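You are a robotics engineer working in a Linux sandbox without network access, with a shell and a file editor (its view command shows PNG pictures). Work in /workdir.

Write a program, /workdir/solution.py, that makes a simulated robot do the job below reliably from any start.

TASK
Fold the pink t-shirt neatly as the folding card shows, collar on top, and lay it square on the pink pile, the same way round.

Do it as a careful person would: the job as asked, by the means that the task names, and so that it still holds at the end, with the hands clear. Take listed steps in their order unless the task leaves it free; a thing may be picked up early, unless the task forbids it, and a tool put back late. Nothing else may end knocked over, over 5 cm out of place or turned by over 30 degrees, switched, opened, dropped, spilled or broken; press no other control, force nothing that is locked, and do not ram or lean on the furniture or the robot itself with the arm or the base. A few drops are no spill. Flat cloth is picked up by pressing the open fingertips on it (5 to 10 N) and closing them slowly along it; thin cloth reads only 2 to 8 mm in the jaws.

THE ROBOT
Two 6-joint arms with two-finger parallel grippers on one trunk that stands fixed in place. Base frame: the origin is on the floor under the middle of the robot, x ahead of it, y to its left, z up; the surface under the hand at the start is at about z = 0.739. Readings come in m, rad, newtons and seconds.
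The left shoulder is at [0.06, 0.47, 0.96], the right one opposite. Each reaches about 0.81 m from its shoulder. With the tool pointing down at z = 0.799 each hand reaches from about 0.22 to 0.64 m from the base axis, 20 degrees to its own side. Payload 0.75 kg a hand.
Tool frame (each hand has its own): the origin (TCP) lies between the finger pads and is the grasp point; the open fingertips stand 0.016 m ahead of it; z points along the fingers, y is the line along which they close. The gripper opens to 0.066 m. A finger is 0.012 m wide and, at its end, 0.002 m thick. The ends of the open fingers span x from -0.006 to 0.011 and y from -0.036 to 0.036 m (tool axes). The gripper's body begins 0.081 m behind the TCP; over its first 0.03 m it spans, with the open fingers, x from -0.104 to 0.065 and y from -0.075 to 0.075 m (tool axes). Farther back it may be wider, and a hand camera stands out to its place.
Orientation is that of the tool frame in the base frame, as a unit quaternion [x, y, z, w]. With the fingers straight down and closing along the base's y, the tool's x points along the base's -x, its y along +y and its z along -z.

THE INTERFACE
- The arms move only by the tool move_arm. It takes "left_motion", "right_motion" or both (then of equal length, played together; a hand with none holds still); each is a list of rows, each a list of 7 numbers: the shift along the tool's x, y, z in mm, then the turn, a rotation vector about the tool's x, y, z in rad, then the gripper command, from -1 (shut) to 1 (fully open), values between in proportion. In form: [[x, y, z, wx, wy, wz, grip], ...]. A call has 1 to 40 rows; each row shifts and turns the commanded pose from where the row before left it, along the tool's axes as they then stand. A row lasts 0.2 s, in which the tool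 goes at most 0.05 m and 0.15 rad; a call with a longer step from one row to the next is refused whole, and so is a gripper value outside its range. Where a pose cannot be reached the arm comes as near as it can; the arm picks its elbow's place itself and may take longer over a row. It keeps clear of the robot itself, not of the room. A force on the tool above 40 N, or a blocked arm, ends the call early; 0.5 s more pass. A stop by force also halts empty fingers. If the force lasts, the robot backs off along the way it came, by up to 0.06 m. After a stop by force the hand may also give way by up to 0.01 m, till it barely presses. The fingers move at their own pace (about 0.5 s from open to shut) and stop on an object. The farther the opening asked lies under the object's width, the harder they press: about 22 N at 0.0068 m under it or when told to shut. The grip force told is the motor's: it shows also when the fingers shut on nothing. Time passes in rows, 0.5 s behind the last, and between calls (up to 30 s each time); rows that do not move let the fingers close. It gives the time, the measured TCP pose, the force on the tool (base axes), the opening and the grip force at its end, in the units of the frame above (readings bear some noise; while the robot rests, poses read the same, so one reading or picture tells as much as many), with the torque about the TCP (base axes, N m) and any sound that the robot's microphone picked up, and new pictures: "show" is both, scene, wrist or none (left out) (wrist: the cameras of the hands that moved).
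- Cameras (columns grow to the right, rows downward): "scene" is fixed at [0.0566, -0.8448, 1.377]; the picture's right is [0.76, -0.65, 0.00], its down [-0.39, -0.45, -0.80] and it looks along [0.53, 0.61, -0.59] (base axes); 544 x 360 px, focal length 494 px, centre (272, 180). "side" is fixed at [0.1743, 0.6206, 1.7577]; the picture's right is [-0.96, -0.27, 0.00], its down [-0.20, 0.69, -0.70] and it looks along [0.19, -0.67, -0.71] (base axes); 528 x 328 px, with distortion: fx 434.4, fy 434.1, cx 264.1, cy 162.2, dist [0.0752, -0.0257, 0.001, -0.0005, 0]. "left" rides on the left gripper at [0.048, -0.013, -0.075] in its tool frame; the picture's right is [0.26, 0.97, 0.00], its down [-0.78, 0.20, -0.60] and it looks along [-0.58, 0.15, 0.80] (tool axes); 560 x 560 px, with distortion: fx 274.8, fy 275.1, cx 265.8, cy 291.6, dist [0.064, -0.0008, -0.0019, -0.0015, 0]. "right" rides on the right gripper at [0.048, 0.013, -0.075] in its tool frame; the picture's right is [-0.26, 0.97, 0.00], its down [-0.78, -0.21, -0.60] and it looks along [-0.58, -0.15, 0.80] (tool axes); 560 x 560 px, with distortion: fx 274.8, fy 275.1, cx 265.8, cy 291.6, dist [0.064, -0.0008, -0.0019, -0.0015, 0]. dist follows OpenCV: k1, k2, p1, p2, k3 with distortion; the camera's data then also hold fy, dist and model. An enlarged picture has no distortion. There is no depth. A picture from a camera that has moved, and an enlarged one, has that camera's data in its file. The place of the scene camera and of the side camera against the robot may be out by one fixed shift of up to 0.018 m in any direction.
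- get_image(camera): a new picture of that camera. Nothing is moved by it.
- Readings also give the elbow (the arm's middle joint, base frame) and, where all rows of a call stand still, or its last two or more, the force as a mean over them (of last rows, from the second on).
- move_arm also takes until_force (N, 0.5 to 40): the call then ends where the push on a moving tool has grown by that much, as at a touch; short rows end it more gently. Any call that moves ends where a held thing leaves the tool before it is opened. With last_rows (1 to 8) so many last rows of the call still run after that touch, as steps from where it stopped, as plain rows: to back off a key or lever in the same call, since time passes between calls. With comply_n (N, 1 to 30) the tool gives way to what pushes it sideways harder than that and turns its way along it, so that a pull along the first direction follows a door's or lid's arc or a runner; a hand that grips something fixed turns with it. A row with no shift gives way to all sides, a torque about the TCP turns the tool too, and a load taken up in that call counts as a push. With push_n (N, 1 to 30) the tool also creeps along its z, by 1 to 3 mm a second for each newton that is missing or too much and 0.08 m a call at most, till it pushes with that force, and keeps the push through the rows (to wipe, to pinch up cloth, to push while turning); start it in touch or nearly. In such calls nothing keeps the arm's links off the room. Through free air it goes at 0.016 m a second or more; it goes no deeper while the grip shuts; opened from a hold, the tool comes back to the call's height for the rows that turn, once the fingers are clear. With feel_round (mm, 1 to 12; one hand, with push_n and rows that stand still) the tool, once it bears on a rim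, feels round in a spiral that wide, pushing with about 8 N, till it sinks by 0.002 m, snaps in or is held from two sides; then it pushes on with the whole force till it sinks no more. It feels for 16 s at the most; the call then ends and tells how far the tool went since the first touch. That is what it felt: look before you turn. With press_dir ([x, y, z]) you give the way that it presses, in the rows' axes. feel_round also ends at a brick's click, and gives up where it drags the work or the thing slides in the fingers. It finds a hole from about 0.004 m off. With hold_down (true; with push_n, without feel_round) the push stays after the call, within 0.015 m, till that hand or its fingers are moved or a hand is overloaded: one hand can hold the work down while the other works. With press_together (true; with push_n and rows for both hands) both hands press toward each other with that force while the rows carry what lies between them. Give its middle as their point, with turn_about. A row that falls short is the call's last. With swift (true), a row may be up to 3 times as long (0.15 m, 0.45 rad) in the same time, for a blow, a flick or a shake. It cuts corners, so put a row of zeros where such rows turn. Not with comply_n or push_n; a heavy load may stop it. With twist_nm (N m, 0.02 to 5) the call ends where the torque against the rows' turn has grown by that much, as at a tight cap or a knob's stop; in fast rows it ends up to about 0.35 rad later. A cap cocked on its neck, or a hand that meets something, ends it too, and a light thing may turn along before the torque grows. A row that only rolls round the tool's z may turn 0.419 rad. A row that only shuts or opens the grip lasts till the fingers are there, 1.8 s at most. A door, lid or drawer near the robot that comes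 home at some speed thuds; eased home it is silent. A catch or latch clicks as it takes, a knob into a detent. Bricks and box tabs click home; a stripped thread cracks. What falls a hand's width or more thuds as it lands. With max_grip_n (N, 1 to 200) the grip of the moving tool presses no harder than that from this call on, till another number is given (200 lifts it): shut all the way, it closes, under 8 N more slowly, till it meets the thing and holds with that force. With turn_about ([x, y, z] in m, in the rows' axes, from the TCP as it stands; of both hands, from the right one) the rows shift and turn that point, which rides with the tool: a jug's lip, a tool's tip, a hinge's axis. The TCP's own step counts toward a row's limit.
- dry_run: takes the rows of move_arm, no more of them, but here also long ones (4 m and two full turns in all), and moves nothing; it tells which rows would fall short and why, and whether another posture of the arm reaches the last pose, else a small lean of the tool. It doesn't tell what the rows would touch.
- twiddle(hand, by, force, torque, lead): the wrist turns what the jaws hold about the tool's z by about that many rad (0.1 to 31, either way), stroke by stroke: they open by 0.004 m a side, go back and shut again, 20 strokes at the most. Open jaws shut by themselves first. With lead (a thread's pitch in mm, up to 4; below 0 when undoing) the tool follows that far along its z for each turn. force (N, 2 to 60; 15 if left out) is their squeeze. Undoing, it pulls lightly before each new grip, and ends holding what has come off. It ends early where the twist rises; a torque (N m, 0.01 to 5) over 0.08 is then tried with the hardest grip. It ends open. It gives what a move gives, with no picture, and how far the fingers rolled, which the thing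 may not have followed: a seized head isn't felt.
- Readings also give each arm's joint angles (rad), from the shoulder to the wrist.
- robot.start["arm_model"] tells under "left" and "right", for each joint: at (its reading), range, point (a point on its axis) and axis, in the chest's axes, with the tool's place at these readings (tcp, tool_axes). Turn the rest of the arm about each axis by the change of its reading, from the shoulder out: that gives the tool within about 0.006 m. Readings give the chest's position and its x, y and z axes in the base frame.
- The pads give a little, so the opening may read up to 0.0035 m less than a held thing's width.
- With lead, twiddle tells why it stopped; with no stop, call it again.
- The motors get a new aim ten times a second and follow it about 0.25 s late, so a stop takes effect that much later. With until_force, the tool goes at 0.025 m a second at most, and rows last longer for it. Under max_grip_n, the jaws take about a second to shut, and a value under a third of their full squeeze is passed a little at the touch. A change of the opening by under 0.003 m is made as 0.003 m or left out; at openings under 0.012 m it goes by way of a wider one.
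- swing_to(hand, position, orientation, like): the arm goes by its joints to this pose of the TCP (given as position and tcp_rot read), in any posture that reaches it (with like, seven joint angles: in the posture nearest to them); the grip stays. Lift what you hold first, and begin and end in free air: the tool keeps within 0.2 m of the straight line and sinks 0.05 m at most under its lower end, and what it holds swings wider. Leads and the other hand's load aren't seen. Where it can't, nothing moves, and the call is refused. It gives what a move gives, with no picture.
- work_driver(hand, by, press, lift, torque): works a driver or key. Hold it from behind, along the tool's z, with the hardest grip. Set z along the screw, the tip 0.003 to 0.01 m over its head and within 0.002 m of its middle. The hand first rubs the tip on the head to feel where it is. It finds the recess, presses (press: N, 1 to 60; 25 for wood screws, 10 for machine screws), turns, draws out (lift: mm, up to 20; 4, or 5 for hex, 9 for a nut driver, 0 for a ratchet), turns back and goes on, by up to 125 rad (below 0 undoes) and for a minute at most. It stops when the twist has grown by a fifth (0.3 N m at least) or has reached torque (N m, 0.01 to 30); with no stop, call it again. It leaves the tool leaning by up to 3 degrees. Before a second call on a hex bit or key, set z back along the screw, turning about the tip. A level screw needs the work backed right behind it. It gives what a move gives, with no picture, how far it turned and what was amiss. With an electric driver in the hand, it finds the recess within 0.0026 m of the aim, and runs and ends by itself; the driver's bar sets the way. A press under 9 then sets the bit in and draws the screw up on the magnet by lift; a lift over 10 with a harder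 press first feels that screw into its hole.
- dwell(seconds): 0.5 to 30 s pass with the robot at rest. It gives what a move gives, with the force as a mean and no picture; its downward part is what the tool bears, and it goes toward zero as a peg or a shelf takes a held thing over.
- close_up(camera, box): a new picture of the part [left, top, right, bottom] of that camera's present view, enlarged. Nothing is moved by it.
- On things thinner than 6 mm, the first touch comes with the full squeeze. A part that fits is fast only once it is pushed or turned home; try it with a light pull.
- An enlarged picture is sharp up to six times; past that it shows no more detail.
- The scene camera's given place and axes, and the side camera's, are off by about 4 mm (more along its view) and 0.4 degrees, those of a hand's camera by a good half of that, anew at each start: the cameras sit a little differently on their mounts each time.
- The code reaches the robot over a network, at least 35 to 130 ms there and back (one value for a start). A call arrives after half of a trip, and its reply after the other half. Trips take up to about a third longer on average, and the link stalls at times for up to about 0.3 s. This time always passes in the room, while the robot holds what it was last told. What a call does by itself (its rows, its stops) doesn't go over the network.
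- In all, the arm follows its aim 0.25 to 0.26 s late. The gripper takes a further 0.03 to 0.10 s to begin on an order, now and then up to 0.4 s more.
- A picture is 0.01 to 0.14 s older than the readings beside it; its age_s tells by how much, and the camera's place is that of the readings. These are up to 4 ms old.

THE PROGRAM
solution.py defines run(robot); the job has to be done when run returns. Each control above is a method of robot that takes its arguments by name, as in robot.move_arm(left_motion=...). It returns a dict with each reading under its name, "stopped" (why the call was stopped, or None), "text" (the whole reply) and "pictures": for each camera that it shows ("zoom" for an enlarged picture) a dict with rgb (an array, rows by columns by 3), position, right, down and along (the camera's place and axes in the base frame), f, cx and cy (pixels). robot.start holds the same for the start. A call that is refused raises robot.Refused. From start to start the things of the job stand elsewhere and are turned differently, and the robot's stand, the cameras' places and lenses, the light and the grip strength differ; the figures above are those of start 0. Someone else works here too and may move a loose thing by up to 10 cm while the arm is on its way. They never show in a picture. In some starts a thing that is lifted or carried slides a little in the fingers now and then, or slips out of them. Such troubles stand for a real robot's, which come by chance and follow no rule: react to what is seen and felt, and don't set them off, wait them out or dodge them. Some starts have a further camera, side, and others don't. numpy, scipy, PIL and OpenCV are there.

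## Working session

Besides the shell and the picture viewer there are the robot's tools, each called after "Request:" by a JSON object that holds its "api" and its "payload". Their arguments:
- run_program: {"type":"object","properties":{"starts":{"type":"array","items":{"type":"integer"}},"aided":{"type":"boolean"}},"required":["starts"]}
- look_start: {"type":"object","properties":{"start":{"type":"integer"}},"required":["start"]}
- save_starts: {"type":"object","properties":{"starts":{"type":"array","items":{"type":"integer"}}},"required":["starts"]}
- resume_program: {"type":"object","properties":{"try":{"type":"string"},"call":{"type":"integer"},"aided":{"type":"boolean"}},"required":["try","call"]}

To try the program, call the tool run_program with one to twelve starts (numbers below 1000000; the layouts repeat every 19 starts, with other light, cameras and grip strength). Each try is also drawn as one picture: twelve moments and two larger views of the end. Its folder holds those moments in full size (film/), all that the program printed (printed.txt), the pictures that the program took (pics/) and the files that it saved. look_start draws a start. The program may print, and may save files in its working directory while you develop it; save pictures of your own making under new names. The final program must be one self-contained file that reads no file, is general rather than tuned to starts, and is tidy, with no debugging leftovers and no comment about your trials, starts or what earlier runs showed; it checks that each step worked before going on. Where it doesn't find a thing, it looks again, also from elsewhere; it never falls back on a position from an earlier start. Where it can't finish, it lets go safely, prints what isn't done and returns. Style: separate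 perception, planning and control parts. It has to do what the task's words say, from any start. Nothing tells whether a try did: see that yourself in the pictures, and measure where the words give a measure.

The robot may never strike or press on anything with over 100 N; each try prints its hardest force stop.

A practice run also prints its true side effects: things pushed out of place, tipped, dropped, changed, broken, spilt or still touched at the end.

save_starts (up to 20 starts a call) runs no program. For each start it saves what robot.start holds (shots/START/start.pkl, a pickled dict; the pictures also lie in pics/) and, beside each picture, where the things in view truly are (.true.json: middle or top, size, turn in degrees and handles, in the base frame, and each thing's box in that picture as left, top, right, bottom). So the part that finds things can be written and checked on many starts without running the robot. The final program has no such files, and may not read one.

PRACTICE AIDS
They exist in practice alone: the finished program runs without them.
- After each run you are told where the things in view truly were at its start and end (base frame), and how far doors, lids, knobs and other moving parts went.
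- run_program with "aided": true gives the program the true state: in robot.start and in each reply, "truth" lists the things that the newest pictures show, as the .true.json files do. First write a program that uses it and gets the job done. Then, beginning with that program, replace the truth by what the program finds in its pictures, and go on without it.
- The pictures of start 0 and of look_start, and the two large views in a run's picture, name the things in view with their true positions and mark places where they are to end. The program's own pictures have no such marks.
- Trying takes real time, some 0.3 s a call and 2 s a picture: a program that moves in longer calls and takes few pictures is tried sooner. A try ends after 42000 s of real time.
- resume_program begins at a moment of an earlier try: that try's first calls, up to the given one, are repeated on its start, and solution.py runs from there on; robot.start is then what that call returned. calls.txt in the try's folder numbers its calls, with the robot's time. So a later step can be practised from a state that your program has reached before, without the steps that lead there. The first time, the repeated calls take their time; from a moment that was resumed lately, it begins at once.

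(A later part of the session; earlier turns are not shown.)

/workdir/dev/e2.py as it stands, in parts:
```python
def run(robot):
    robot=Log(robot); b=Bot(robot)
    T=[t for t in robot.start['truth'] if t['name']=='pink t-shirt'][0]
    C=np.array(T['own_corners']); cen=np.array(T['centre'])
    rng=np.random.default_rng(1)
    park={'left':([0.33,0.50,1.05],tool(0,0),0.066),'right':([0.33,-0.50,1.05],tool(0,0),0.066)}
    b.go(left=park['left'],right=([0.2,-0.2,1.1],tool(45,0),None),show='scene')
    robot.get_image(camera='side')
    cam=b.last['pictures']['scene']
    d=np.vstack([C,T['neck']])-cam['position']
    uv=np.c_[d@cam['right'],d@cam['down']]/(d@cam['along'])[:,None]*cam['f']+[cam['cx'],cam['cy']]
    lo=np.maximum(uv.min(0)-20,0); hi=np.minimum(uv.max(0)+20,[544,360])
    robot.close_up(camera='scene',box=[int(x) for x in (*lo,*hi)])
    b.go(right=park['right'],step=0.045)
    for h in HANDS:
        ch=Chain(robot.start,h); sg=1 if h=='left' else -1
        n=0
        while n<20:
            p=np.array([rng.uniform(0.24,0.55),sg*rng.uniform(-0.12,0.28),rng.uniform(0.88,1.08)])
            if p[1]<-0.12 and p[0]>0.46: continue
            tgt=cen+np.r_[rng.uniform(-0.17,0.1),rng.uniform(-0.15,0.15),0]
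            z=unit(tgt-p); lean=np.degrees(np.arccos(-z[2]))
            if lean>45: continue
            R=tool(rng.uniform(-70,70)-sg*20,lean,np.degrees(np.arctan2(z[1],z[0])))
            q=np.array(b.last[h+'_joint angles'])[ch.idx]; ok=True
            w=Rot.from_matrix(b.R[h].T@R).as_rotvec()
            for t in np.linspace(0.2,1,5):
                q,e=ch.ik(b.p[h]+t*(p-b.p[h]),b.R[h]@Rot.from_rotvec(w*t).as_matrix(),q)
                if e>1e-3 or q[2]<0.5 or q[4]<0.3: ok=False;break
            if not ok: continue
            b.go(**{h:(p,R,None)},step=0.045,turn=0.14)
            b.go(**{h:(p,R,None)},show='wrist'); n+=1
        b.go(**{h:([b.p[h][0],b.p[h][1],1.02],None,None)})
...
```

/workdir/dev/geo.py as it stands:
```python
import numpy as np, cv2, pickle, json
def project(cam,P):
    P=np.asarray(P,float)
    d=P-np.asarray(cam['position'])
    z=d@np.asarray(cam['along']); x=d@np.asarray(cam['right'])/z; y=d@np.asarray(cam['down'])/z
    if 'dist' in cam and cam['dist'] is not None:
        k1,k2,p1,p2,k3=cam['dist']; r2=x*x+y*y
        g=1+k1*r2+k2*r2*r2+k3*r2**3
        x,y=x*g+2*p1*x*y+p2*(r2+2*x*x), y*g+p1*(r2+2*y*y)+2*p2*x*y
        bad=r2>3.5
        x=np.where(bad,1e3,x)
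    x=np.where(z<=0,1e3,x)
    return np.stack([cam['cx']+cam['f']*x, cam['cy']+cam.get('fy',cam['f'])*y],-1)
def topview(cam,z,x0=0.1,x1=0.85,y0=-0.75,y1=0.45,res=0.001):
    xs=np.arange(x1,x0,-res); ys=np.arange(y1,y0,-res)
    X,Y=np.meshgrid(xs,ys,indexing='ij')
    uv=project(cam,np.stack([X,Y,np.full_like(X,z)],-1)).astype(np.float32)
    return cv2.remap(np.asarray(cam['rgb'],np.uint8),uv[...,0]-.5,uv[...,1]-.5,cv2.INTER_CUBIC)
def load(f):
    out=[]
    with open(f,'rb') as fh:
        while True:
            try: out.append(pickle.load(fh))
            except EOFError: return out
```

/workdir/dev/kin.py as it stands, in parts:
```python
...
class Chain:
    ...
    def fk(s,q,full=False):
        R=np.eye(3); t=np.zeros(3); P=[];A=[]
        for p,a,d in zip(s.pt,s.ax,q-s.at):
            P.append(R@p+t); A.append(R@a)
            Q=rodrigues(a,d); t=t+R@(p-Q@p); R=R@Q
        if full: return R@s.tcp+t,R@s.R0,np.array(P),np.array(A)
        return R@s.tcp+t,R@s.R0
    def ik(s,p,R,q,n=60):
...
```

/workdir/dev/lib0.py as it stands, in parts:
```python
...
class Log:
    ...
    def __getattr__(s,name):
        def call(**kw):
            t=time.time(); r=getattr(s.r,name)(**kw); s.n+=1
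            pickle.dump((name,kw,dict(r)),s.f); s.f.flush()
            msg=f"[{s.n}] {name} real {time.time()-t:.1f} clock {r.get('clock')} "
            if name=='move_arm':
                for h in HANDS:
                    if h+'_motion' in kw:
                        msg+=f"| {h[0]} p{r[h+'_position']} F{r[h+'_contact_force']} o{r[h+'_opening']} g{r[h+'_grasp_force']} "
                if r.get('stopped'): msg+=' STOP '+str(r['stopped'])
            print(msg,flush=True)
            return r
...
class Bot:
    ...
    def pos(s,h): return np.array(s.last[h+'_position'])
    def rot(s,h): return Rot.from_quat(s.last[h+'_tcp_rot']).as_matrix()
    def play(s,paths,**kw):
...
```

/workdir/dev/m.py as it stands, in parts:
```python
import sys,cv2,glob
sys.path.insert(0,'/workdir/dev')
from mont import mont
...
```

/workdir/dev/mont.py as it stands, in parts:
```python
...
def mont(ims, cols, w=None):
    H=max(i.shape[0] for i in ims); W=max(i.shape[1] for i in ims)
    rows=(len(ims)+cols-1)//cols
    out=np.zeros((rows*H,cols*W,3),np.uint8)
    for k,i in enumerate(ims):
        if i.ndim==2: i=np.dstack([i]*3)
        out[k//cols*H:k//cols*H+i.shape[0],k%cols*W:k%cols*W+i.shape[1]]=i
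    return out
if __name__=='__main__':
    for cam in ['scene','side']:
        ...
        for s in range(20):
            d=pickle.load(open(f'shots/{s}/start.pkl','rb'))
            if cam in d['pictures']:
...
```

View /tmp/a.png

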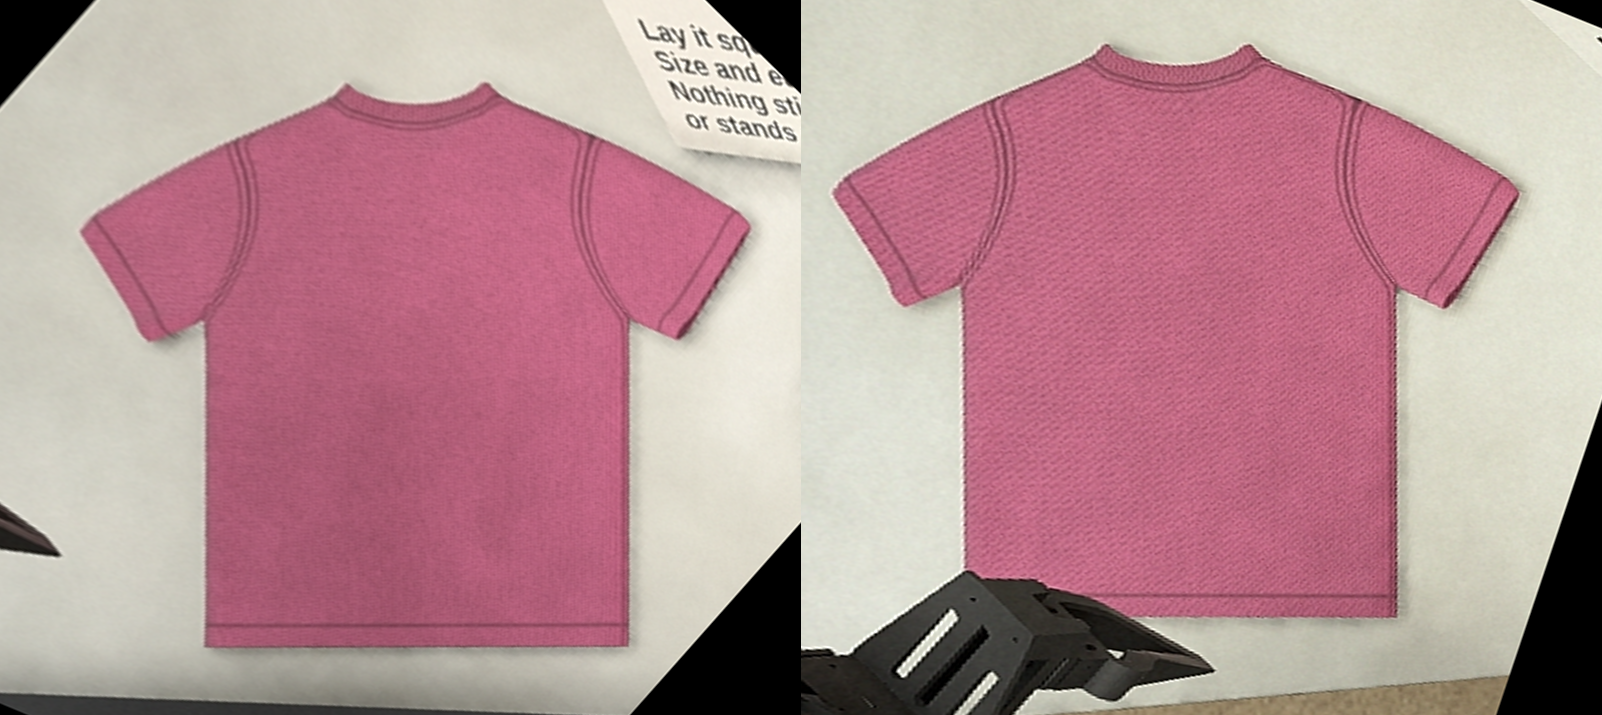

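```bash
cd /workdir; cat > dev/cal.py <<'E'
import sys; sys.path.insert(0,'/workdir/dev')
from geo import *; from kin import *; from mont import mont
from scipy.optimize import least_squares
from scipy import ndimage
np.set_printoptions(precision=2,suppress=True,linewidth=200)
HALF=np.array([(0,150.5),(231,151),(217,187),(297,236),(306,230),(334,183),(358,136),(385,68),(399,50),(390,33),(385,12)])/1000
POLY=np.vstack([HALF,HALF[::-1]*[1,-1]])
def sdist(P,poly=POLY):
    a=poly; d=np.roll(poly,-1,0)-a
    w=P[:,None]-a; t=np.clip((w*d).sum(-1)/(d*d).sum(-1),0,1)
    e=w-t[...,None]*d; D=np.hypot(e[...,0],e[...,1]); k=D.argmin(1); i=np.arange(len(P))
    return D[i,k]*np.sign(d[k,0]*w[i,k,1]-d[k,1]*w[i,k,0])
def rays(cam,uv):
    K=np.array([[cam['f'],0,cam['cx']],[0,cam.get('fy',cam['f']),cam['cy']],[0,0,1]])
    n=cv2.undistortPoints(np.asarray(uv,float).reshape(-1,1,2),K,np.asarray(cam.get('dist',np.zeros(5)),float))[:,0]
    return np.c_[n,np.ones(len(n))]
def edges(cam):
    f=cv2.GaussianBlur(cam['rgb'].astype(np.float32),(0,0),1.0)
    s=f.sum(-1)+20
    pk=((f[...,0]+f[...,2])/2-f[...,1])/s
    m=(pk>0.055)&(f[...,0]>f[...,1]*1.25)
    dark=f.max(-1)<0.55*np.median(f[...,0][m])
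    dark=ndimage.binary_dilation(dark,iterations=6)
    pts=[c[:,0] for c in cv2.findContours(m.astype(np.uint8),cv2.RETR_EXTERNAL,cv2.CHAIN_APPROX_NONE)[0] if len(c)>80]
    p=np.vstack(pts)[::3]; H,W=m.shape
    p=p[(p.min(1)>5)&(p[:,0]<W-6)&(p[:,1]<H-6)]
    p=p[~dark[p[:,1],p[:,0]]]
    ms=cv2.GaussianBlur(m.astype(np.float32),(0,0),2); gy,gx=np.gradient(ms)
    n=-np.c_[gx[p[:,1],p[:,0]],gy[p[:,1],p[:,0]]]; n/=np.linalg.norm(n,axis=1)[:,None]+1e-9
    t=np.arange(-4,4.1,0.5); S=p[:,None]+t[None,:,None]*n[:,None]
    g=ndimage.map_coordinates(f[...,1],[S[...,1],S[...,0]],order=1)
    dg=np.maximum(np.diff(g,axis=1),0)**2; off=(dg*(t[1:]-.25)).sum(1)/(dg.sum(1)+1e-9)
    ok=g[:,-1]>1.35*g[:,0]
    return (p+off[:,None]*n+0.5)[ok]
def views(run):
    L=load(run+'/log.pkl'); st=L[0][2]
    T=[t for t in st['truth'] if t['name']=='pink t-shirt'][0]; C=np.array(T['own_corners'])
    o=(C[0]+C[1])/2; v=C[1]-C[0]+C[2]-C[3]; v[2]=0; v/=np.linalg.norm(v); u=np.array([v[1],-v[0],0]); o[2]=T['centre'][2]+0.001
    out=[]
    for n,kw,r in L:
        for h in ['left','right']:
            if h in r.get('pictures',{}) and h+'_position' in r:
                cam=r['pictures'][h]; uv=edges(cam); d=rays(cam,uv)
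                Rc=np.c_[cam['right'],cam['down'],cam['along']]; Rt=Rot.from_quat(r[h+'_tcp_rot']).as_matrix(); pt=np.array(r[h+'_position'])
                def flat(x):
                    Q=Rot.from_rotvec(x[3:]).as_matrix(); c=pt+x[:3]+Q@(cam['position']-pt); D=d@(Q@Rc).T
                    t=(o[2]-c[2])/np.minimum(D[:,2],-0.05); P=c+t[:,None]*D-o
                    return np.c_[P@u,P@v],t
                x=np.zeros(6)
                for gate,sc in [(0.06,8),(0.03,3),(0.012,1),(0.006,0.7)]:
                    P,t=flat(x); k=np.abs(sdist(P))<gate
                    res=least_squares(lambda x:np.r_[sdist(flat(x)[0][k])*275/t[k],x[:3]/0.01*sc,x[3:]/0.1*sc],x,loss='soft_l1',f_scale=sc,x_scale=[.01]*3+[.03]*3)
                    x=res.x
                cov=np.linalg.inv(res.jac.T@res.jac)
                out.append(dict(h=h,x=x,q=np.array(r[h+'_joint angles'])[[0,1,3,4,5,6]],p=pt,R=Rt,n=k.sum(),rms=np.sqrt(np.mean(res.fun**2)),cov=cov,F=r[h+'_contact_force'],P=flat(x)[0][k]))
    return st,out
if __name__=='__main__':
    al={}
    for s in [14,8,17,10]:
        st,V=views(f'runs/003_start{s}'); al[s]=({k:v for k,v in st.items() if k!='pictures'},V)
        if s==14:
            for v in V: print(v['h'][0],v['q'],v['x'][:3]*1000,np.degrees(v['x'][3:]),v['n'],round(v['rms'],2),np.sqrt(np.diag(v['cov'])[:3])*1000)
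    pickle.dump(al,open('dev/cal.pkl','wb'))
E
python3 dev/cal.py
```

```text
l [0.91 0.33 1.18 0.   1.66 0.91] [ -1.81   0.07 -12.84] [ 0.03 -0.8  -2.8 ] 146 0.25 [3.62 2.45 4.88]
r [ 0.89  0.22  1.37 -0.    1.57  0.89] [-0.88  0.94  3.74] [ 0.42  0.36 -2.95] 260 0.46 [0.9  0.87 0.54]
l [ 0.52  0.5   1.43  0.81  0.96 -0.34] [ 3.56 -0.21 -1.28] [ 0.13 -0.75 -1.5 ] 202 0.76 [0.5  0.39 0.47]
l [ 1.19  0.38  1.54 -0.26  1.08  0.41] [1.42 1.52 1.07] [ 1.14  0.58 -2.69] 274 0.89 [0.4  0.29 0.6 ]
l [ 0.21 -0.15  1.9   0.75  1.18 -0.91] [ 3.97 -1.03 -3.16] [ 0.18 -1.2  -2.21] 176 0.6 [1.22 0.53 1.27]
l [ 1.04 -0.35  2.15 -0.05  0.58  1.55] [ 0.9  -1.19  0.81] [ 1.19 -1.11 -1.93] 229 0.63 [0.68 0.51 0.88]
l [0.33 0.37 1.18 0.71 1.69 1.  ] [ 5.59 -2.02 -1.33] [-1.16 -0.57 -2.07] 231 0.57 [1.23 0.86 1.02]
l [ 0.94  0.27  1.89 -0.42  0.57  1.71] [ 3.29  1.04 -5.08] [ 1.02 -0.64 -2.74] 188 0.37 [0.54 0.22 1.06]
l [ 0.5  -0.1   2.03  0.82  1.05 -0.41] [ 2.07 -0.44  0.82] [-0.08 -1.28 -2.19] 252 0.61 [0.68 0.3  0.69]
l [ 0.81  0.6   0.9  -0.01  1.42  0.13] [ 3.28  2.95 -2.82] [ 0.05  0.39 -2.88] 200 0.41 [0.76 0.9  0.5 ]
l [ 0.71  0.6   1.37  0.82  1.09 -0.47] [ 2.46 -0.71  0.72] [-0.28 -1.   -1.82] 149 0.78 [1.77 1.43 0.5 ]
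l [ 1.    0.08  1.5  -0.22  1.22  1.32] [  0.32   2.38 -10.22] [ 0.63 -0.85 -2.89] 189 0.27 [1.63 0.78 1.84]
l [ 0.57  0.47  1.61  0.92  0.65 -0.91] [ 1.81 -3.45  0.62] [ 1.37 -0.99 -1.24] 187 0.81 [2.05 0.77 1.52]
l [ 0.63  0.1   1.97  0.79  0.75 -1.4 ] [ 2.96 -0.66 -0.51] [ 0.47 -1.18 -1.94] 206 0.65 [0.71 0.87 0.43]
l [ 0.43 -0.05  2.52  1.41  0.58 -1.71] [ 0.75 -1.64  0.69] [ 0.92 -1.4  -1.86] 193 0.66 [0.46 0.27 0.29]
l [0.46 0.72 0.66 0.63 1.66 0.83] [ 5.79  0.5  -2.84] [-1.01 -0.31 -2.31] 242 0.59 [1.17 1.14 1.29]
l [ 1.11  0.01  2.1  -0.79  0.47  2.26] [ 4.76  1.26 -5.24] [ 1.46 -0.9  -2.17] 188 0.32 [1.24 0.39 1.9 ]
l [1.01 0.73 1.09 0.36 1.03 0.61] [2.41 2.03 1.16] [-0.19 -0.3  -2.64] 239 0.65 [1.1  1.04 0.69]
l [ 0.31 -0.21  1.93  0.61  1.06  0.59] [  2.07  -3.96 -10.01] [ 0.11 -1.81 -2.23] 176 0.41 [1.79 0.74 1.72]
l [0.71 0.89 0.74 0.72 1.4  0.86] [ 3.93  0.7  -0.4 ] [-1.11 -0.63 -2.1 ] 307 0.43 [0.58 0.51 0.13]
l [ 0.49  0.68  1.32  0.75  1.29 -0.96] [ 3.33 -0.6  -2.23] [-0.99 -0.83 -1.89] 219 0.93 [0.28 0.16 0.23]
l [0.88 0.35 1.21 0.33 1.17 1.51] [ 3.19 -1.19  0.37] [ 0.15 -0.61 -2.38] 294 0.47 [0.92 0.86 0.35]
r [ 0.68  0.45  1.24  0.34  1.37 -0.86] [ 4.   -1.47  0.69] [-0.26  1.45 -2.77] 190 0.49 [1.57 0.95 0.33]
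r [ 1.41  0.83  0.68 -0.74  1.88  1.44] [ 0.95 -2.11 -0.77] [ 2.41 -0.55 -1.43] 191 0.44 [1.12 1.59 0.76]
r [0.84 0.51 1.07 0.19 1.44 1.22] [0.24 1.97 2.64] [ 0.25  1.11 -3.03] 284 0.4 [0.68 0.65 0.19]
r [ 0.65  0.26  1.72  0.8   1.03 -0.55] [2.56 3.98 9.07] [-2.23  2.18 -2.05] 122 0.46 [3.56 2.76 2.59]
r [ 1.08  0.47  1.46 -0.5   0.69  0.67] [-2.5   3.22 -3.76] [ 1.52  0.46 -2.91] 170 0.38 [1.34 1.   1.16]
r [ 0.66  0.04  2.15  0.77  0.62 -0.01] [ 2.18 -2.16 -0.05] [ 1.02  2.02 -2.34] 206 0.47 [1.22 0.32 0.46]
r [ 0.51 -0.16  2.4   0.5   0.39  0.73] [ 1.44  1.64 -1.78] [ 1.79  1.09 -2.26] 204 0.35 [0.88 0.47 1.41]
r [ 0.79 -0.51  2.31 -0.28  0.76  0.15] [ 7.69 -3.31 -2.71] [ 2.52  1.5  -1.77] 178 0.56 [1.15 0.55 1.01]
r [0.9  0.79 0.46 0.1  1.94 1.16] [0.6  1.97 2.65] [ 0.06  0.58 -3.06] 270 0.39 [0.77 0.8  0.22]
r [0.82 0.51 1.38 0.21 1.27 0.48] [-5.52 -2.19  3.23] [ 0.33  0.16 -2.9 ] 241 0.19 [1.34 0.45 0.25]
r [0.74 0.34 1.74 0.28 0.64 0.38] [ 1.84 -0.8   1.39] [ 1.07  2.   -2.66] 217 0.88 [0.43 0.53 0.3 ]
r [ 1.16  0.33  1.42 -0.15  1.04  1.57] [-4.38  0.63  2.24] [ 1.44  0.79 -2.77] 259 0.41 [0.35 0.55 0.31]
r [ 0.7   0.15  1.41 -0.07  1.34 -0.35] [ 3.15 -5.8  -1.21] [ 1.67  0.81 -2.29] 204 0.27 [1.03 0.88 0.82]
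r [ 1.41  0.57  1.31 -0.75  1.49  0.73] [ 2.81 -3.83  4.33] [ 2.65  0.48 -1.61] 161 0.47 [1.62 0.78 0.42]
r [ 0.34  0.11  1.65  0.59  1.33 -0.07] [ 2.56 -3.02 -2.76] [ 0.55  1.95 -2.35] 236 0.51 [0.93 0.76 1.47]
r [ 1.32  0.21  1.42 -0.57  1.11  2.23] [1.74 4.53 0.59] [ 1.94  1.19 -2.16] 208 0.33 [1.53 0.92 0.44]
r [ 0.54  0.52  1.14  0.29  1.75 -0.8 ] [ 5.67 -3.21 -0.88] [-0.5   1.17 -2.57] 280 0.54 [0.79 0.36 0.33]
r [ 0.64 -0.32  2.29  0.61  0.8  -0.18] [-1.79 -0.81  3.57] [ 0.35  1.77 -2.37] 312 0.46 [0.33 0.36 0.66]
r [ 0.98  0.65  0.64 -0.22  1.63 -0.57] [-4.94  4.93 -2.69] [ 0.42 -0.67 -3.3 ] 185 0.29 [4.39 2.79 1.44]
r [ 0.44 -0.3   2.36  0.58  0.67 -1.08] [ 2.26 -3.45  0.14] [ 1.07  1.65 -1.84] 265 0.56 [0.48 0.24 0.39]
```

```bash
cd /workdir; cat > /tmp/a.py <<'E'
import sys; sys.path.insert(0,'dev')
from cal import *
al=pickle.load(open('dev/cal.pkl','rb'))
for s,(st,V) in al.items():
  for h in ['left','right']:
    ch=Chain(st,h); W=[v for v in V if v['h']==h and v['rms']<1.2]
    X=np.array([v['x'] for v in W]); print(s,h,len(W),'mean',X.mean(0)*[1000,1000,1000,57.3,57.3,57.3],'sd',X.std(0)*[1000,1000,1000,57.3,57.3,57.3])
    for model in ['j','jt','jtb','jtbg']:
        As=[]
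        for v in W:
            p,R,P,A=ch.fk(v['q'],True); J=np.vstack([np.cross(A,p-P).T,A.T]); cols=[J*0.03]
            if 't' in model: cols+=[np.block([[R*0.004,np.zeros((3,3))],[np.zeros((3,3)),R*0.01]])]
            if 'b' in model: cols+=[np.vstack([np.eye(3)*0.01,np.zeros((3,3))])]
            if 'g' in model:
                tau=np.cross(A,P[5]-P)[:,2]; cols+=[J*tau*0.03]
            As.append(np.hstack(cols))
        Ws=[np.linalg.cholesky(np.linalg.inv(v['cov']*9+np.diag([.001]*3+[.003]*3)**2)).T for v in W]
        A=np.vstack([w@a for w,a in zip(Ws,As)]); y=np.concatenate([w@v['x'] for w,v in zip(Ws,W)])
        th=np.linalg.solve(A.T@A+np.eye(A.shape[1]),A.T@y)
        E=np.array([v['x']-a@th for a,v in zip(As,W)])
        print('   ',model,'chi',round(np.sqrt(np.mean((A@th-y)**2)),2),'res',np.median(np.abs(E),0)*1.5*[1000,1000,1000,57.3,57.3,57.3],'j',np.degrees(th[:6]*.03),th[6:])
P=np.vstack([v['P'] for s in al for v in al[s][1] if v['rms']<1.2])
im=np.zeros((900,1100,3),np.uint8)
for p in P: im[int(850-p[0]*2000),int(550-p[1]*2000)]=255
cv2.polylines(im,[np.c_[550-POLY[:,1]*2000,850-POLY[:,0]*2000].astype(np.int32)],True,(0,0,255))
cv2.imwrite('/tmp/a.png',im)
E
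python3 /tmp/a.py
```

```text
14 left 21 mean [ 2.67 -0.22 -2.46  0.19 -0.77 -2.21] sd [1.74 1.73 4.   0.79 0.54 0.44]
    j chi 0.93 res [3.73 1.24 3.42 0.37 0.67 0.24] j [-0.09  0.26 -0.05  0.26  0.05 -2.81] []
    jt chi 0.78 res [2.33 1.   2.29 0.22 0.49 0.26] j [-0.18  0.2  -0.03  0.24  0.03 -2.51] [-0.24 -0.18  0.02 -0.02  0.72  0.49]
    jtb chi 0.65 res [1.61 1.02 2.77 0.3  0.35 0.21] j [ 0.07  0.16  0.36  0.23 -0.13 -2.44] [ 0.1   0.04  0.12  0.09  0.38  0.47  0.38 -0.05  0.33]
    jtbg chi 0.65 res [1.73 1.09 2.65 0.3  0.34 0.2 ] j [ 0.07 -0.05  0.37  0.24 -0.15 -2.44] [ 0.13  0.03  0.12  0.09  0.37  0.47  0.43 -0.07  0.32  0.   -0.15 -0.21 -0.17  0.1   0.  ]
14 right 21 mean [ 0.94 -0.4   0.84  0.88  1.02 -2.45] sd [3.26 2.99 2.99 1.13 0.79 0.5 ]
    j chi 1.13 res [4.82 4.16 3.47 0.57 0.59 0.34] j [ 0.05 -0.32  0.25  0.28 -0.14  2.97] []
    jt chi 0.73 res [4.49 2.18 2.35 0.46 0.42 0.24] j [ 0.01  0.16 -0.32  0.15 -0.06  2.63] [ 0.61 -0.46 -0.41 -0.71  0.33  0.51]
    jtb chi 0.7 res [3.73 1.8  2.03 0.39 0.38 0.28] j [ 0.14  0.11 -0.1   0.18 -0.14  2.71] [ 0.77 -0.47 -0.29 -0.73  0.23  0.53  0.22 -0.01  0.14]
    jtbg chi 0.68 res [3.99 1.9  1.9  0.37 0.37 0.26] j [ 0.15 -0.11  0.13  0.18 -0.18  2.73] [ 0.78 -0.49 -0.13 -0.76  0.22  0.53  0.26  0.02  0.21  0.   -0.15  0.18 -0.76 -0.69  0.  ]
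8 left 21 mean [ 0.68  2.5   4.11 -2.97  3.28  3.79] sd [4.58 3.85 5.91 0.81 0.71 0.82]
    j chi 0.97 res [3.42 2.09 2.33 0.43 0.53 0.3 ] j [-1.56 -0.5   0.05  4.22  0.56  1.68] []
    jt chi 0.81 res [3.35 1.87 1.51 0.4  0.34 0.28] j [-1.51  0.04 -0.38  4.23  0.59  1.54] [ 0.28  0.26 -0.74  0.09 -0.06 -0.3 ]
    jtb chi 0.67 res [3.02 1.27 1.66 0.32 0.33 0.17] j [-1.22  0.43 -0.47  4.29  0.32  1.77] [ 0.27  0.04 -0.28 -0.09 -0.11 -0.34  0.09  0.38  0.43]
    jtbg chi 0.65 res [2.99 1.25 1.63 0.24 0.31 0.14] j [-1.21  0.39 -0.6   4.29  0.33  1.78] [ 0.27  0.04 -0.21 -0.06 -0.15 -0.35  0.12  0.37  0.48  0.   -0.03 -0.33 -0.64  0.33  0.  ]
8 right 21 mean [ 3.41  1.25  0.03 -0.99 -0.4  -0.51] sd [3.3  1.89 4.42 0.7  0.83 0.71]
    j chi 1.03 res [4.7  1.38 2.39 0.25 0.74 0.25] j [ 0.61  0.63 -1.27 -2.04  1.01  1.7 ] []
    jt chi 0.81 res [4.32 2.07 2.9  0.22 0.55 0.22] j [ 0.69  0.56 -1.   -2.1   0.91  1.6 ] [-0.65 -0.14 -0.12 -0.5   0.17  0.31]
    jtb chi 0.71 res [3.45 0.69 1.74 0.18 0.38 0.29] j [ 0.96  0.27 -0.44 -2.04  0.81  1.79] [-0.25 -0.2  -0.3  -0.49 -0.12  0.35  0.53  0.08  0.09]
    jtbg chi 0.69 res [3.28 0.65 1.74 0.15 0.35 0.27] j [ 0.95  0.35 -0.72 -2.03  0.8   1.79] [-0.23 -0.21  0.   -0.53 -0.18  0.35  0.51  0.04  0.23  0.    0.06 -0.49 -1.04 -0.23  0.  ]
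17 left 21 mean [ 1.11 -2.83  0.87 -0.48  0.64  1.96] sd [3.05 1.64 3.07 0.89 0.77 0.5 ]
    j chi 0.91 res [2.55 1.49 2.76 0.29 0.41 0.27] j [ 0.53  0.01 -0.16 -0.84 -0.09  3.15] []
    jt chi 0.63 res [1.51 1.52 1.58 0.28 0.24 0.2 ] j [ 0.42  0.05 -0.18 -1.03  0.02  2.89] [ 0.04 -0.61 -0.13  0.34  0.22 -0.56]
    jtb chi 0.57 res [1.39 1.22 0.99 0.21 0.12 0.17] j [ 0.53  0.05  0.14 -1.02 -0.14  2.96] [ 0.23 -0.51 -0.14  0.43  0.06 -0.57  0.23 -0.06  0.25]
    jtbg chi 0.56 res [1.51 1.26 0.96 0.22 0.14 0.16] j [ 0.52 -0.17  0.14 -1.02 -0.17  2.94] [ 0.23 -0.51 -0.01  0.43  0.06 -0.57  0.24 -0.08  0.29  0.   -0.15 -0.21 -0.52 -0.29  0.  ]
17 right 21 mean [ 4.06 -0.85 -3.16  0.14  0.74  0.93] sd [2.93 2.31 2.24 0.68 0.6  0.51]
    j chi 0.78 res [2.05 1.53 1.21 0.26 0.3  0.2 ] j [-0.77  0.57 -0.35  1.31  0.06 -2.21] []
    jt chi 0.68 res [2.22 0.82 1.04 0.18 0.35 0.2 ] j [-0.73  0.14 -0.02  1.33  0.05 -1.96] [-0.12 -0.01  0.65  0.1  -0.16 -0.38]
    jtb chi 0.58 res [2.09 0.66 0.71 0.07 0.28 0.21] j [-0.57  0.17  0.32  1.35 -0.11 -1.84] [ 0.13  0.    0.75  0.1  -0.38 -0.36  0.28  0.03  0.3 ]
    jtbg chi 0.57 res [2.09 0.57 0.66 0.11 0.29 0.21] j [-0.58 -0.03  0.43  1.35 -0.09 -1.84] [ 0.14 -0.01  0.66  0.1  -0.37 -0.36  0.32  0.08  0.25  0.   -0.14  0.05  0.15  0.23  0.  ]
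10 left 21 mean [ 2.24  2.44 -2.25  1.83  2.03  3.3 ] sd [5.05 4.89 2.91 1.54 3.02 1.28]
    j chi 1.47 res [6.3  2.9  2.88 0.45 0.87 0.35] j [ 0.06  1.21 -1.5  -1.19  2.75  4.95] []
    jt chi 1.22 res [5.68 2.51 3.61 0.49 0.81 0.43] j [-0.13  0.51 -0.66 -1.33  2.46  4.36] [-0.46 -0.81  0.54  0.23  0.57 -0.85]
    jtb chi 0.66 res [1.74 1.75 2.67 0.4  0.42 0.2 ] j [ 0.53  0.45  0.14 -1.12  2.23  4.73] [ 0.37 -0.62  0.18  0.42  0.02 -0.92  1.13  0.04  0.33]
    jtbg chi 0.61 res [2.32 1.83 2.93 0.35 0.27 0.16] j [ 0.52  0.06  0.02 -1.09  2.22  4.74] [ 0.35 -0.63  0.36  0.45  0.03 -0.92  1.19 -0.    0.4   0.   -0.33 -0.55 -1.23 -0.27  0.  ]
10 right 21 mean [ 2.22  4.45  4.16  4.13  1.83 -3.43] sd [3.98 3.9  6.29 0.75 1.19 1.15]
    j chi 1.23 res [3.17 3.26 2.59 0.68 0.37 0.34] j [-0.94 -0.65  0.36  3.93 -1.96  1.78] []
    jt chi 0.98 res [2.65 1.96 2.   0.4  0.39 0.26] j [-0.94 -0.82  0.63  3.86 -1.95  1.56] [-0.09 -0.12  0.33 -0.67 -0.63  0.3 ]
    jtb chi 0.85 res [3.05 1.55 2.82 0.38 0.38 0.24] j [-0.99 -0.32 -0.05  3.87 -1.95  1.53] [-0.53  0.01  0.45 -0.64 -0.41  0.3  -0.38 -0.35  0.02]
    jtbg chi 0.83 res [2.82 1.53 2.71 0.36 0.39 0.27] j [-0.98 -0.48  0.09  3.9  -1.92  1.53] [-0.46 -0.02  0.59 -0.67 -0.49  0.3  -0.32 -0.31  0.07  0.   -0.1   0.07 -1.04  0.19  0.  ]
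```

View /tmp/a.png

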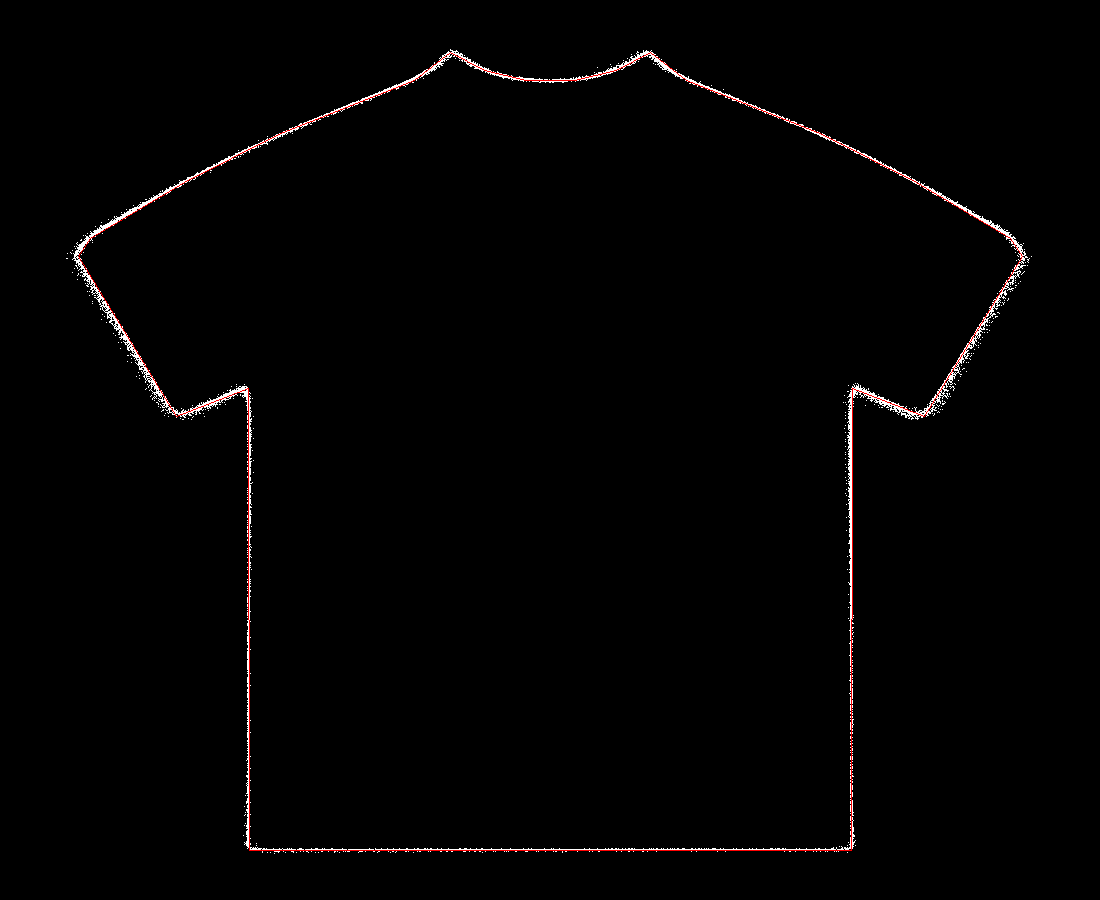

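```bash
cd /workdir; cat > /tmp/a.py <<'E'
import sys; sys.path.insert(0,'dev')
from cal import *
for s in [14,8,17,10]:
  L=load(f'runs/003_start{s}/log.pkl'); st=L[0][2]
  for h in ['left','right']:
    ch=Chain(st,h); p=np.array(st[h+'_position']); R=Rot.from_quat(st[h+'_tcp_rot']).as_matrix(); q=ch.at.copy()
    D=[]; play=q.copy(); c=0.004
    for n,kw,r in L[1:]:
        if h+'_motion' not in kw: continue
        for row in kw[h+'_motion']:
            p=p+R@np.array(row[:3])/1000; R=R@Rot.from_rotvec(row[3:6]).as_matrix()
            q,e=ch.ik(p,R,q); play=np.clip(play,q-c,q+c)
        if len(kw[h+'_motion'])>1 and e<1e-3:
            _,_,P,A=ch.fk(q,True); tau=np.cross(A,P[5]-P)[:,2]
            D.append((np.array(r[h+'_joint angles'])[ch.idx]-q,(q-play)/c,tau))
    E,S,T=[np.array(x) for x in zip(*D)]
    o=''
    for j in range(6):
        A=np.c_[S[:,j],T[:,j]*3,np.ones(len(S))*0.3]; x=np.linalg.solve(A.T@A+0.1*np.eye(3),A.T@E[:,j])
        o+=f"| {x[0]*1e3:5.1f} {x[1]*1e3:5.1f} {x[2]*300:4.1f} sd {E[:,j].std()*1e3:4.1f}>{(E[:,j]-A@x).std()*1e3:3.1f} "
    print(s,h[0],o)
# table edges
ims=[]
for s in range(19):
    d=pickle.load(open(f'shots/{s}/start.pkl','rb'))
    t=json.load(open(f'shots/{s}/pics/000_scene.true.json'))['things']
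    cam=max([d['pictures'][c] for c in ['scene','side']],key=lambda c:c['position'][0])
    im=topview(cam,t[0]['centre'][2]-.002,res=0.003,x0=0.1,x1=0.85)
    for x in [0.15,0.2,0.25,0.3]: cv2.line(im,(0,int((0.85-x)/.003)),(400,int((0.85-x)/.003)),(0,255,0),1)
    cv2.putText(im,str(s),(5,25),0,0.8,(0,255,0),2)
    ims.append(im[:,:,::-1])
cv2.imwrite('/tmp/a.png',mont(ims,4))
E
python3 /tmp/a.py
```

```text
14 l |  -0.8   0.0 -2.1 sd  4.9>4.8 |  -8.7  -3.2 -3.1 sd  8.9>4.5 |  -9.7  -4.0  0.2 sd 11.0>5.5 |  -4.2  -6.7  7.2 sd  8.3>6.8 |  -4.2   0.2  0.2 sd  5.4>3.7 |  -3.5   0.0 -2.8 sd  6.8>5.8 
14 r |  -3.0   0.0  2.3 sd  5.0>4.0 |  -8.3 -14.2 -12.6 sd 10.4>5.8 |  -6.9  -4.6 -4.9 sd 13.1>11.2 |  -6.9  25.8 -0.9 sd 10.4>8.7 |  -2.1   3.7  1.3 sd  6.7>6.4 |  -9.3   0.0 -0.3 sd 12.1>7.8 
8 l |  -1.0   0.0  0.6 sd  3.3>3.2 | -10.3 -10.7 -9.2 sd 11.2>5.9 |  -8.3  -7.5 -8.4 sd 11.9>8.9 |  -3.3   8.0 -1.3 sd  6.3>5.5 |  -0.6  12.0  2.2 sd  4.3>4.0 |  -4.0   0.0  3.0 sd  6.8>5.5 
8 r |  -1.1   0.0 -2.6 sd  4.8>4.7 | -11.2  -6.4 -6.0 sd 11.6>4.8 |  -9.2  -5.9  1.9 sd 10.8>6.1 |  -2.9   0.2  5.7 sd  7.4>6.9 |  -2.5  -8.7 -3.1 sd  5.3>4.6 |  -3.9   0.0 -2.6 sd  8.6>7.6 
17 l |  -2.2   0.0 -2.1 sd  4.4>3.8 |  -8.7  -4.1 -2.2 sd 10.3>6.8 |  -7.9  -4.3  0.3 sd 13.4>10.9 |   1.4   4.2  3.0 sd  7.3>7.1 |  -0.5  -6.3 -0.9 sd  7.4>7.3 |  -4.2   0.0 -2.8 sd  8.2>7.0 
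17 r |  -2.8   0.0 -0.9 sd  6.0>5.3 | -10.0  -7.7 -8.5 sd 11.3>6.0 |  -8.1  -5.5 -0.7 sd 14.4>12.0 |  -5.8  32.4  1.1 sd  9.9>8.1 |  -5.5  18.2 -2.8 sd  8.7>6.9 |  -7.0   0.0  2.5 sd 11.8>9.7 
10 l |  -1.3   0.0 -0.5 sd  4.9>4.8 |  -7.4  -3.0 -3.9 sd  9.8>7.2 |  -8.9 -11.8 -6.0 sd 12.9>9.7 |  -4.2  14.9 -0.1 sd  8.1>7.2 |  -5.7  14.9 -1.1 sd  6.9>5.5 |  -5.2   0.0 -0.1 sd  7.7>5.7 
10 r |  -0.6   0.0 -0.4 sd  4.3>4.3 | -11.4  -9.5 -8.2 sd 13.4>7.6 | -11.2  -4.8 -5.1 sd 18.1>14.4 |  -3.7   7.1 -0.7 sd  9.6>9.0 |  -0.3  -0.9 -1.8 sd  8.1>8.1 |  -5.0   0.0 -1.2 sd  9.6>8.3 
```

View /tmp/a.png

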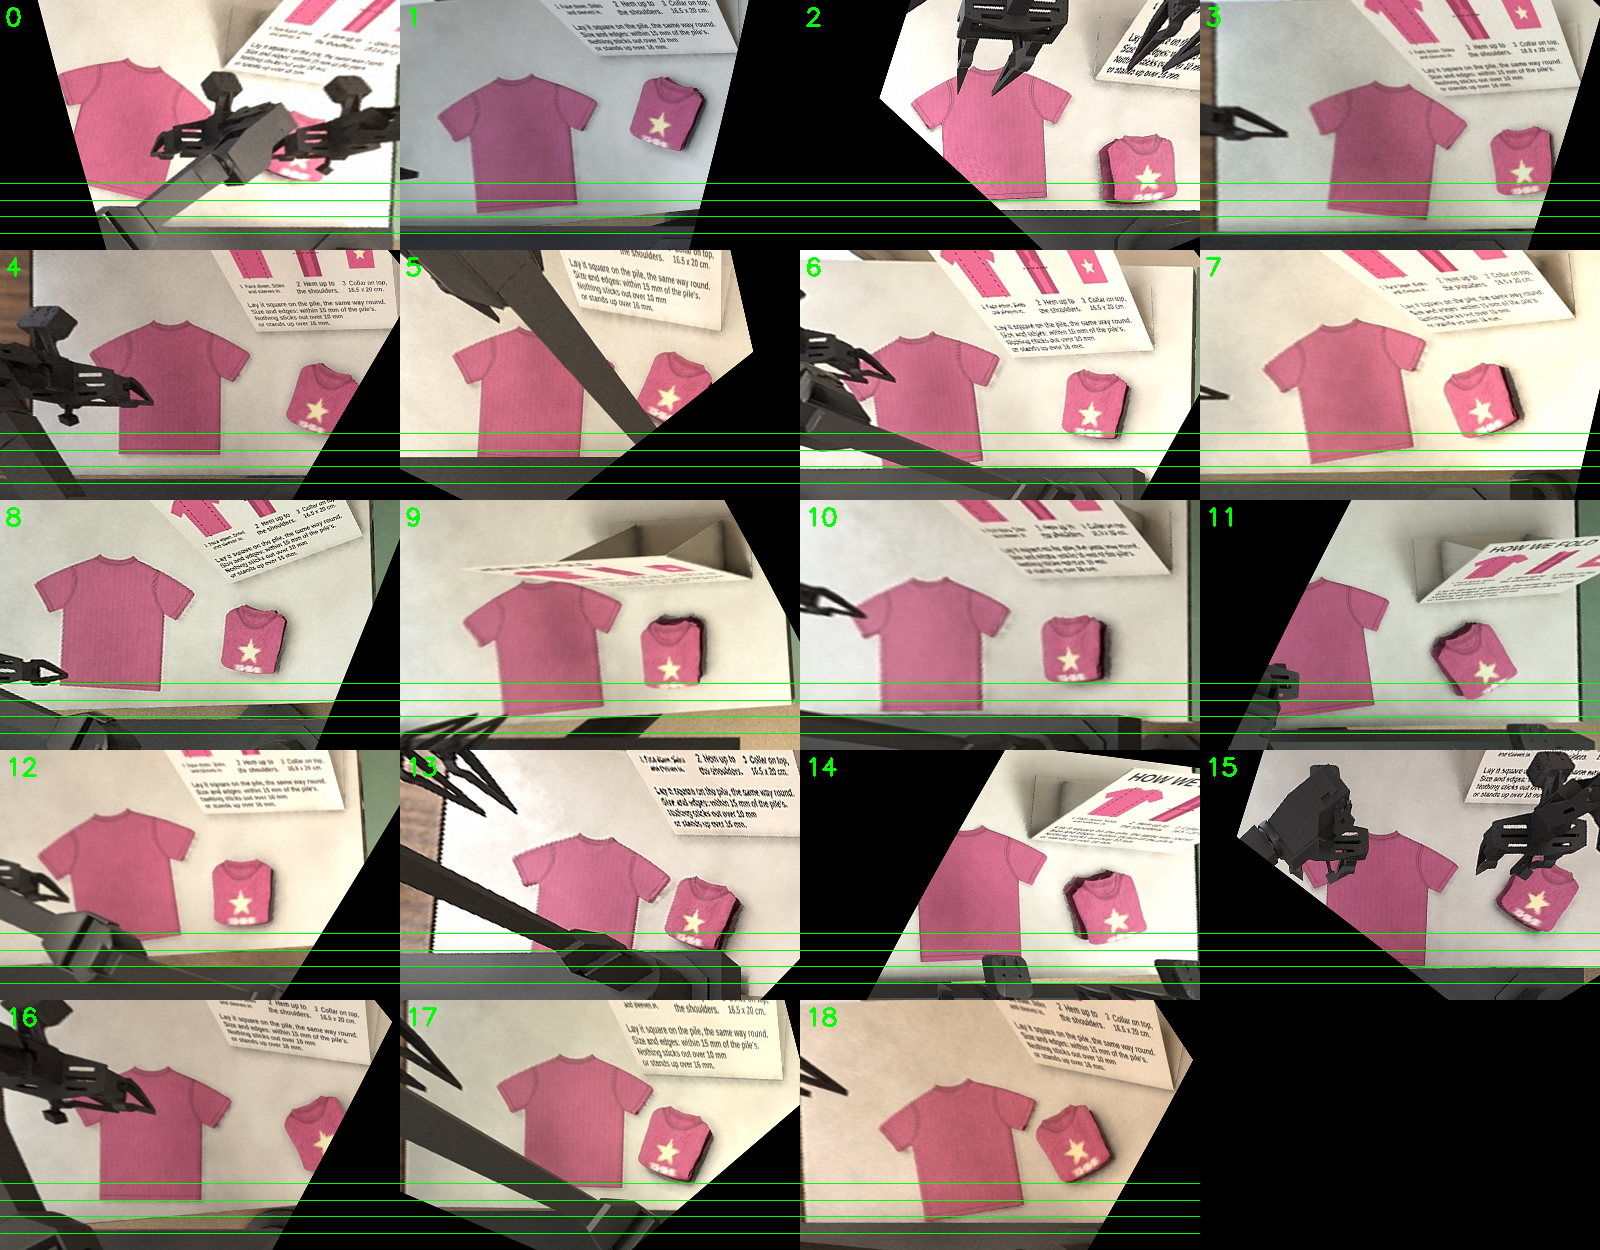

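```bash
cd /workdir; cat > /tmp/a.py <<'E'
import sys; sys.path.insert(0,'dev')
from cal import *
for s in [14,8,17,10]:
  L=load(f'runs/003_start{s}/log.pkl'); st=L[0][2]
  for h in ['left','right']:
    ch=Chain(st,h); p0=np.array(st[h+'_position']); R0=Rot.from_quat(st[h+'_tcp_rot']).as_matrix(); q=ch.at.copy()
    p,R=p0,R0; A_=[];y=[]; S=[];TT=[]; play=q.copy(); c=0.008
    for n,kw,r in L[1:]:
        if h+'_motion' not in kw: continue
        for row in kw[h+'_motion']:
            p=p+R@np.array(row[:3])/1000; R=R@Rot.from_rotvec(row[3:6]).as_matrix()
            q,e=ch.ik(p,R,q); play=np.clip(play,q-c,q+c)
        qm=np.array(r[h+'_joint angles'])[ch.idx]
        x,Q,P,A=ch.fk(qm,True); J=np.vstack([np.cross(A,x-P).T,A.T]); Ji=np.linalg.inv(J)
        tau=J.T@np.r_[r[h+'_contact_force'],r[h+'_wrist_torque']]
        e=Ji@np.r_[r[h+'_position']-p,Rot.from_matrix(Rot.from_quat(r[h+'_tcp_rot']).as_matrix()@R.T).as_rotvec()]
        d=p-p0; K=np.array([[0,d[2],-d[1]],[-d[2],0,d[0]],[d[1],-d[0],0]])
        g=np.cross(A,P[5]-P)[:,2]
        A_.append(np.hstack([np.diag(tau),Ji@np.block([[np.eye(3),K],[np.zeros((3,3)),np.eye(3)]])])); y.append(e); S.append((q-play)/c); TT.append(tau)
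    A=np.vstack(A_); Y=np.concatenate(y); th=np.linalg.lstsq(A,Y,rcond=None)[0]
    print(s,h[0],'compl',th[:6]*1e3,'init',th[6:]*1e3,'res',(Y-A@th).reshape(-1,6).std(0)*1e3)
    S=np.array(S);TT=np.array(TT); print('      fric',np.array([np.polyfit(S[:,j],TT[:,j],1) for j in range(6)]).T.ravel())
    if s==14 and h=='right': print((Y-A@th).reshape(-1,6)[::2]*1e3)
E
python3 /tmp/a.py
```

```text
14 l compl [-0.46  2.29  4.85  1.69 -0.52 54.19] init [ 0.33 -0.03  1.89 -7.21 -1.03 -0.12] res [3.47 7.7  6.14 6.9  5.11 5.33]
      fric [-0.06 -0.22 -1.72 -0.06  0.54 -0.04  0.14  0.4   0.25 -0.07  0.31 -0.  ]
14 r compl [  2.11  -2.04   4.39  -4.68  -0.15 100.82] init [ 0.3   2.19  0.61  5.1  -2.77  0.  ] res [4.04 9.14 6.08 8.84 4.93 8.88]
      fric [-0.31  0.1  -1.76 -0.01  1.   -0.05 -0.24  0.35  0.02  0.08 -0.07 -0.  ]
[[ -7.49  -0.13   9.2   -3.53  -1.54  -5.25]
 [ -3.87 -12.4   15.09  -8.92  -2.55  -2.55]
 [ -0.25  -1.96   3.46   4.36  -0.41  -2.43]
 [ -1.33  19.08   9.23 -10.87   4.    -0.71]
 [  2.5    6.52   4.85  -5.21  -1.01   1.9 ]
 [ -2.65  -7.52   7.7   14.82  -2.34 -10.2 ]
 [  0.58  10.31   3.86  -4.52  -2.09  -4.32]
 [ -1.35   2.11   6.8   27.87   7.36 -29.6 ]
 [ -1.89  -0.62   7.76  -6.1    1.17   7.58]
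 [  4.15   0.04  -1.54 -11.84   3.42  -1.63]
 [  4.49  17.64   6.42  -4.71   4.89   5.8 ]
 [  3.12  15.52   2.37 -14.78  15.88  14.75]
 [  3.86  -3.17   3.32  -9.75   5.29   6.93]
 [  1.69  15.63   7.12   1.02   1.88   2.87]
 [  1.25  -3.94   5.23   1.08  -1.67  -1.68]
 [ -0.99 -10.77   4.5  -12.34  -0.95  -0.14]
 [  3.66  -8.01   9.56   1.33  -0.16  -0.49]
 [ -0.05  -9.15   7.85   4.59  -2.68   0.56]
 [ -8.48   6.84  -1.86  -4.28  13.79  -0.92]
 [ -1.99   0.26  -1.48   0.43   6.62   2.77]
 [  8.76  -1.48   0.55 -18.27   8.44  18.57]
 [  2.35   1.12  11.59   3.54   0.06  -3.95]]
8 l compl [ 0.87  0.69  4.7   1.67  0.05 43.08] init [ 0.83 -0.55  1.74 -1.99 -4.12  1.14] res [ 3.24 10.29  7.03  5.48  3.82  4.69]
      fric [-0.48  0.09 -1.82 -0.04  0.88 -0.08  0.02  0.4   0.18 -0.    0.17 -0.01]
8 r compl [ 0.61 -4.04  2.86  5.91 -0.48 74.6 ] init [ 0.92  0.33 -1.16  2.73  3.67 -4.28] res [ 4.43 10.39  6.65  6.52  4.87  6.84]
      fric [-0.11  0.25 -2.08  0.02  0.85 -0.05  0.11  0.32  0.05 -0.01 -0.1  -0.  ]
17 l compl [ 1.4   0.16  4.21  2.02  0.27 52.15] init [ 0.86 -0.25  0.7  -7.39 -1.67  4.02] res [4.1  9.34 8.73 5.43 6.03 5.16]
      fric [-0.06  0.2  -1.9   0.04  0.77 -0.06  0.22  0.46  0.46 -0.    0.27 -0.  ]
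17 r compl [ 3.88  0.24  3.69 -0.65  0.28 72.36] init [ 1.71  1.45  1.37  9.05 -6.32 -3.48] res [ 5.   10.01  8.92  6.84  6.31  8.05]
      fric [-0.42  0.17 -1.99  0.01  0.53 -0.07  0.11  0.46  0.23  0.01  0.28  0.01]
10 l compl [ 0.24 -1.35  5.97 -5.35 -2.15 65.85] init [ 0.99 -0.91  1.81 -7.23 -6.12  3.18] res [4.67 9.64 7.67 6.96 5.2  5.29]
      fric [-0.02  0.08 -1.7   0.01  0.91 -0.07 -0.12  0.34  0.15  0.08 -0.17 -0.01]
10 r compl [ 0.98 -1.99  7.85  1.15 -1.72 56.17] init [  2.43   1.5    2.76   6.43 -11.11   1.3 ] res [ 3.16 12.6   8.7   6.64  5.3   7.05]
      fric [-0.09 -0.03 -1.85  0.04  0.22 -0.06 -0.02  0.39  0.14 -0.02  0.36  0.  ]
```

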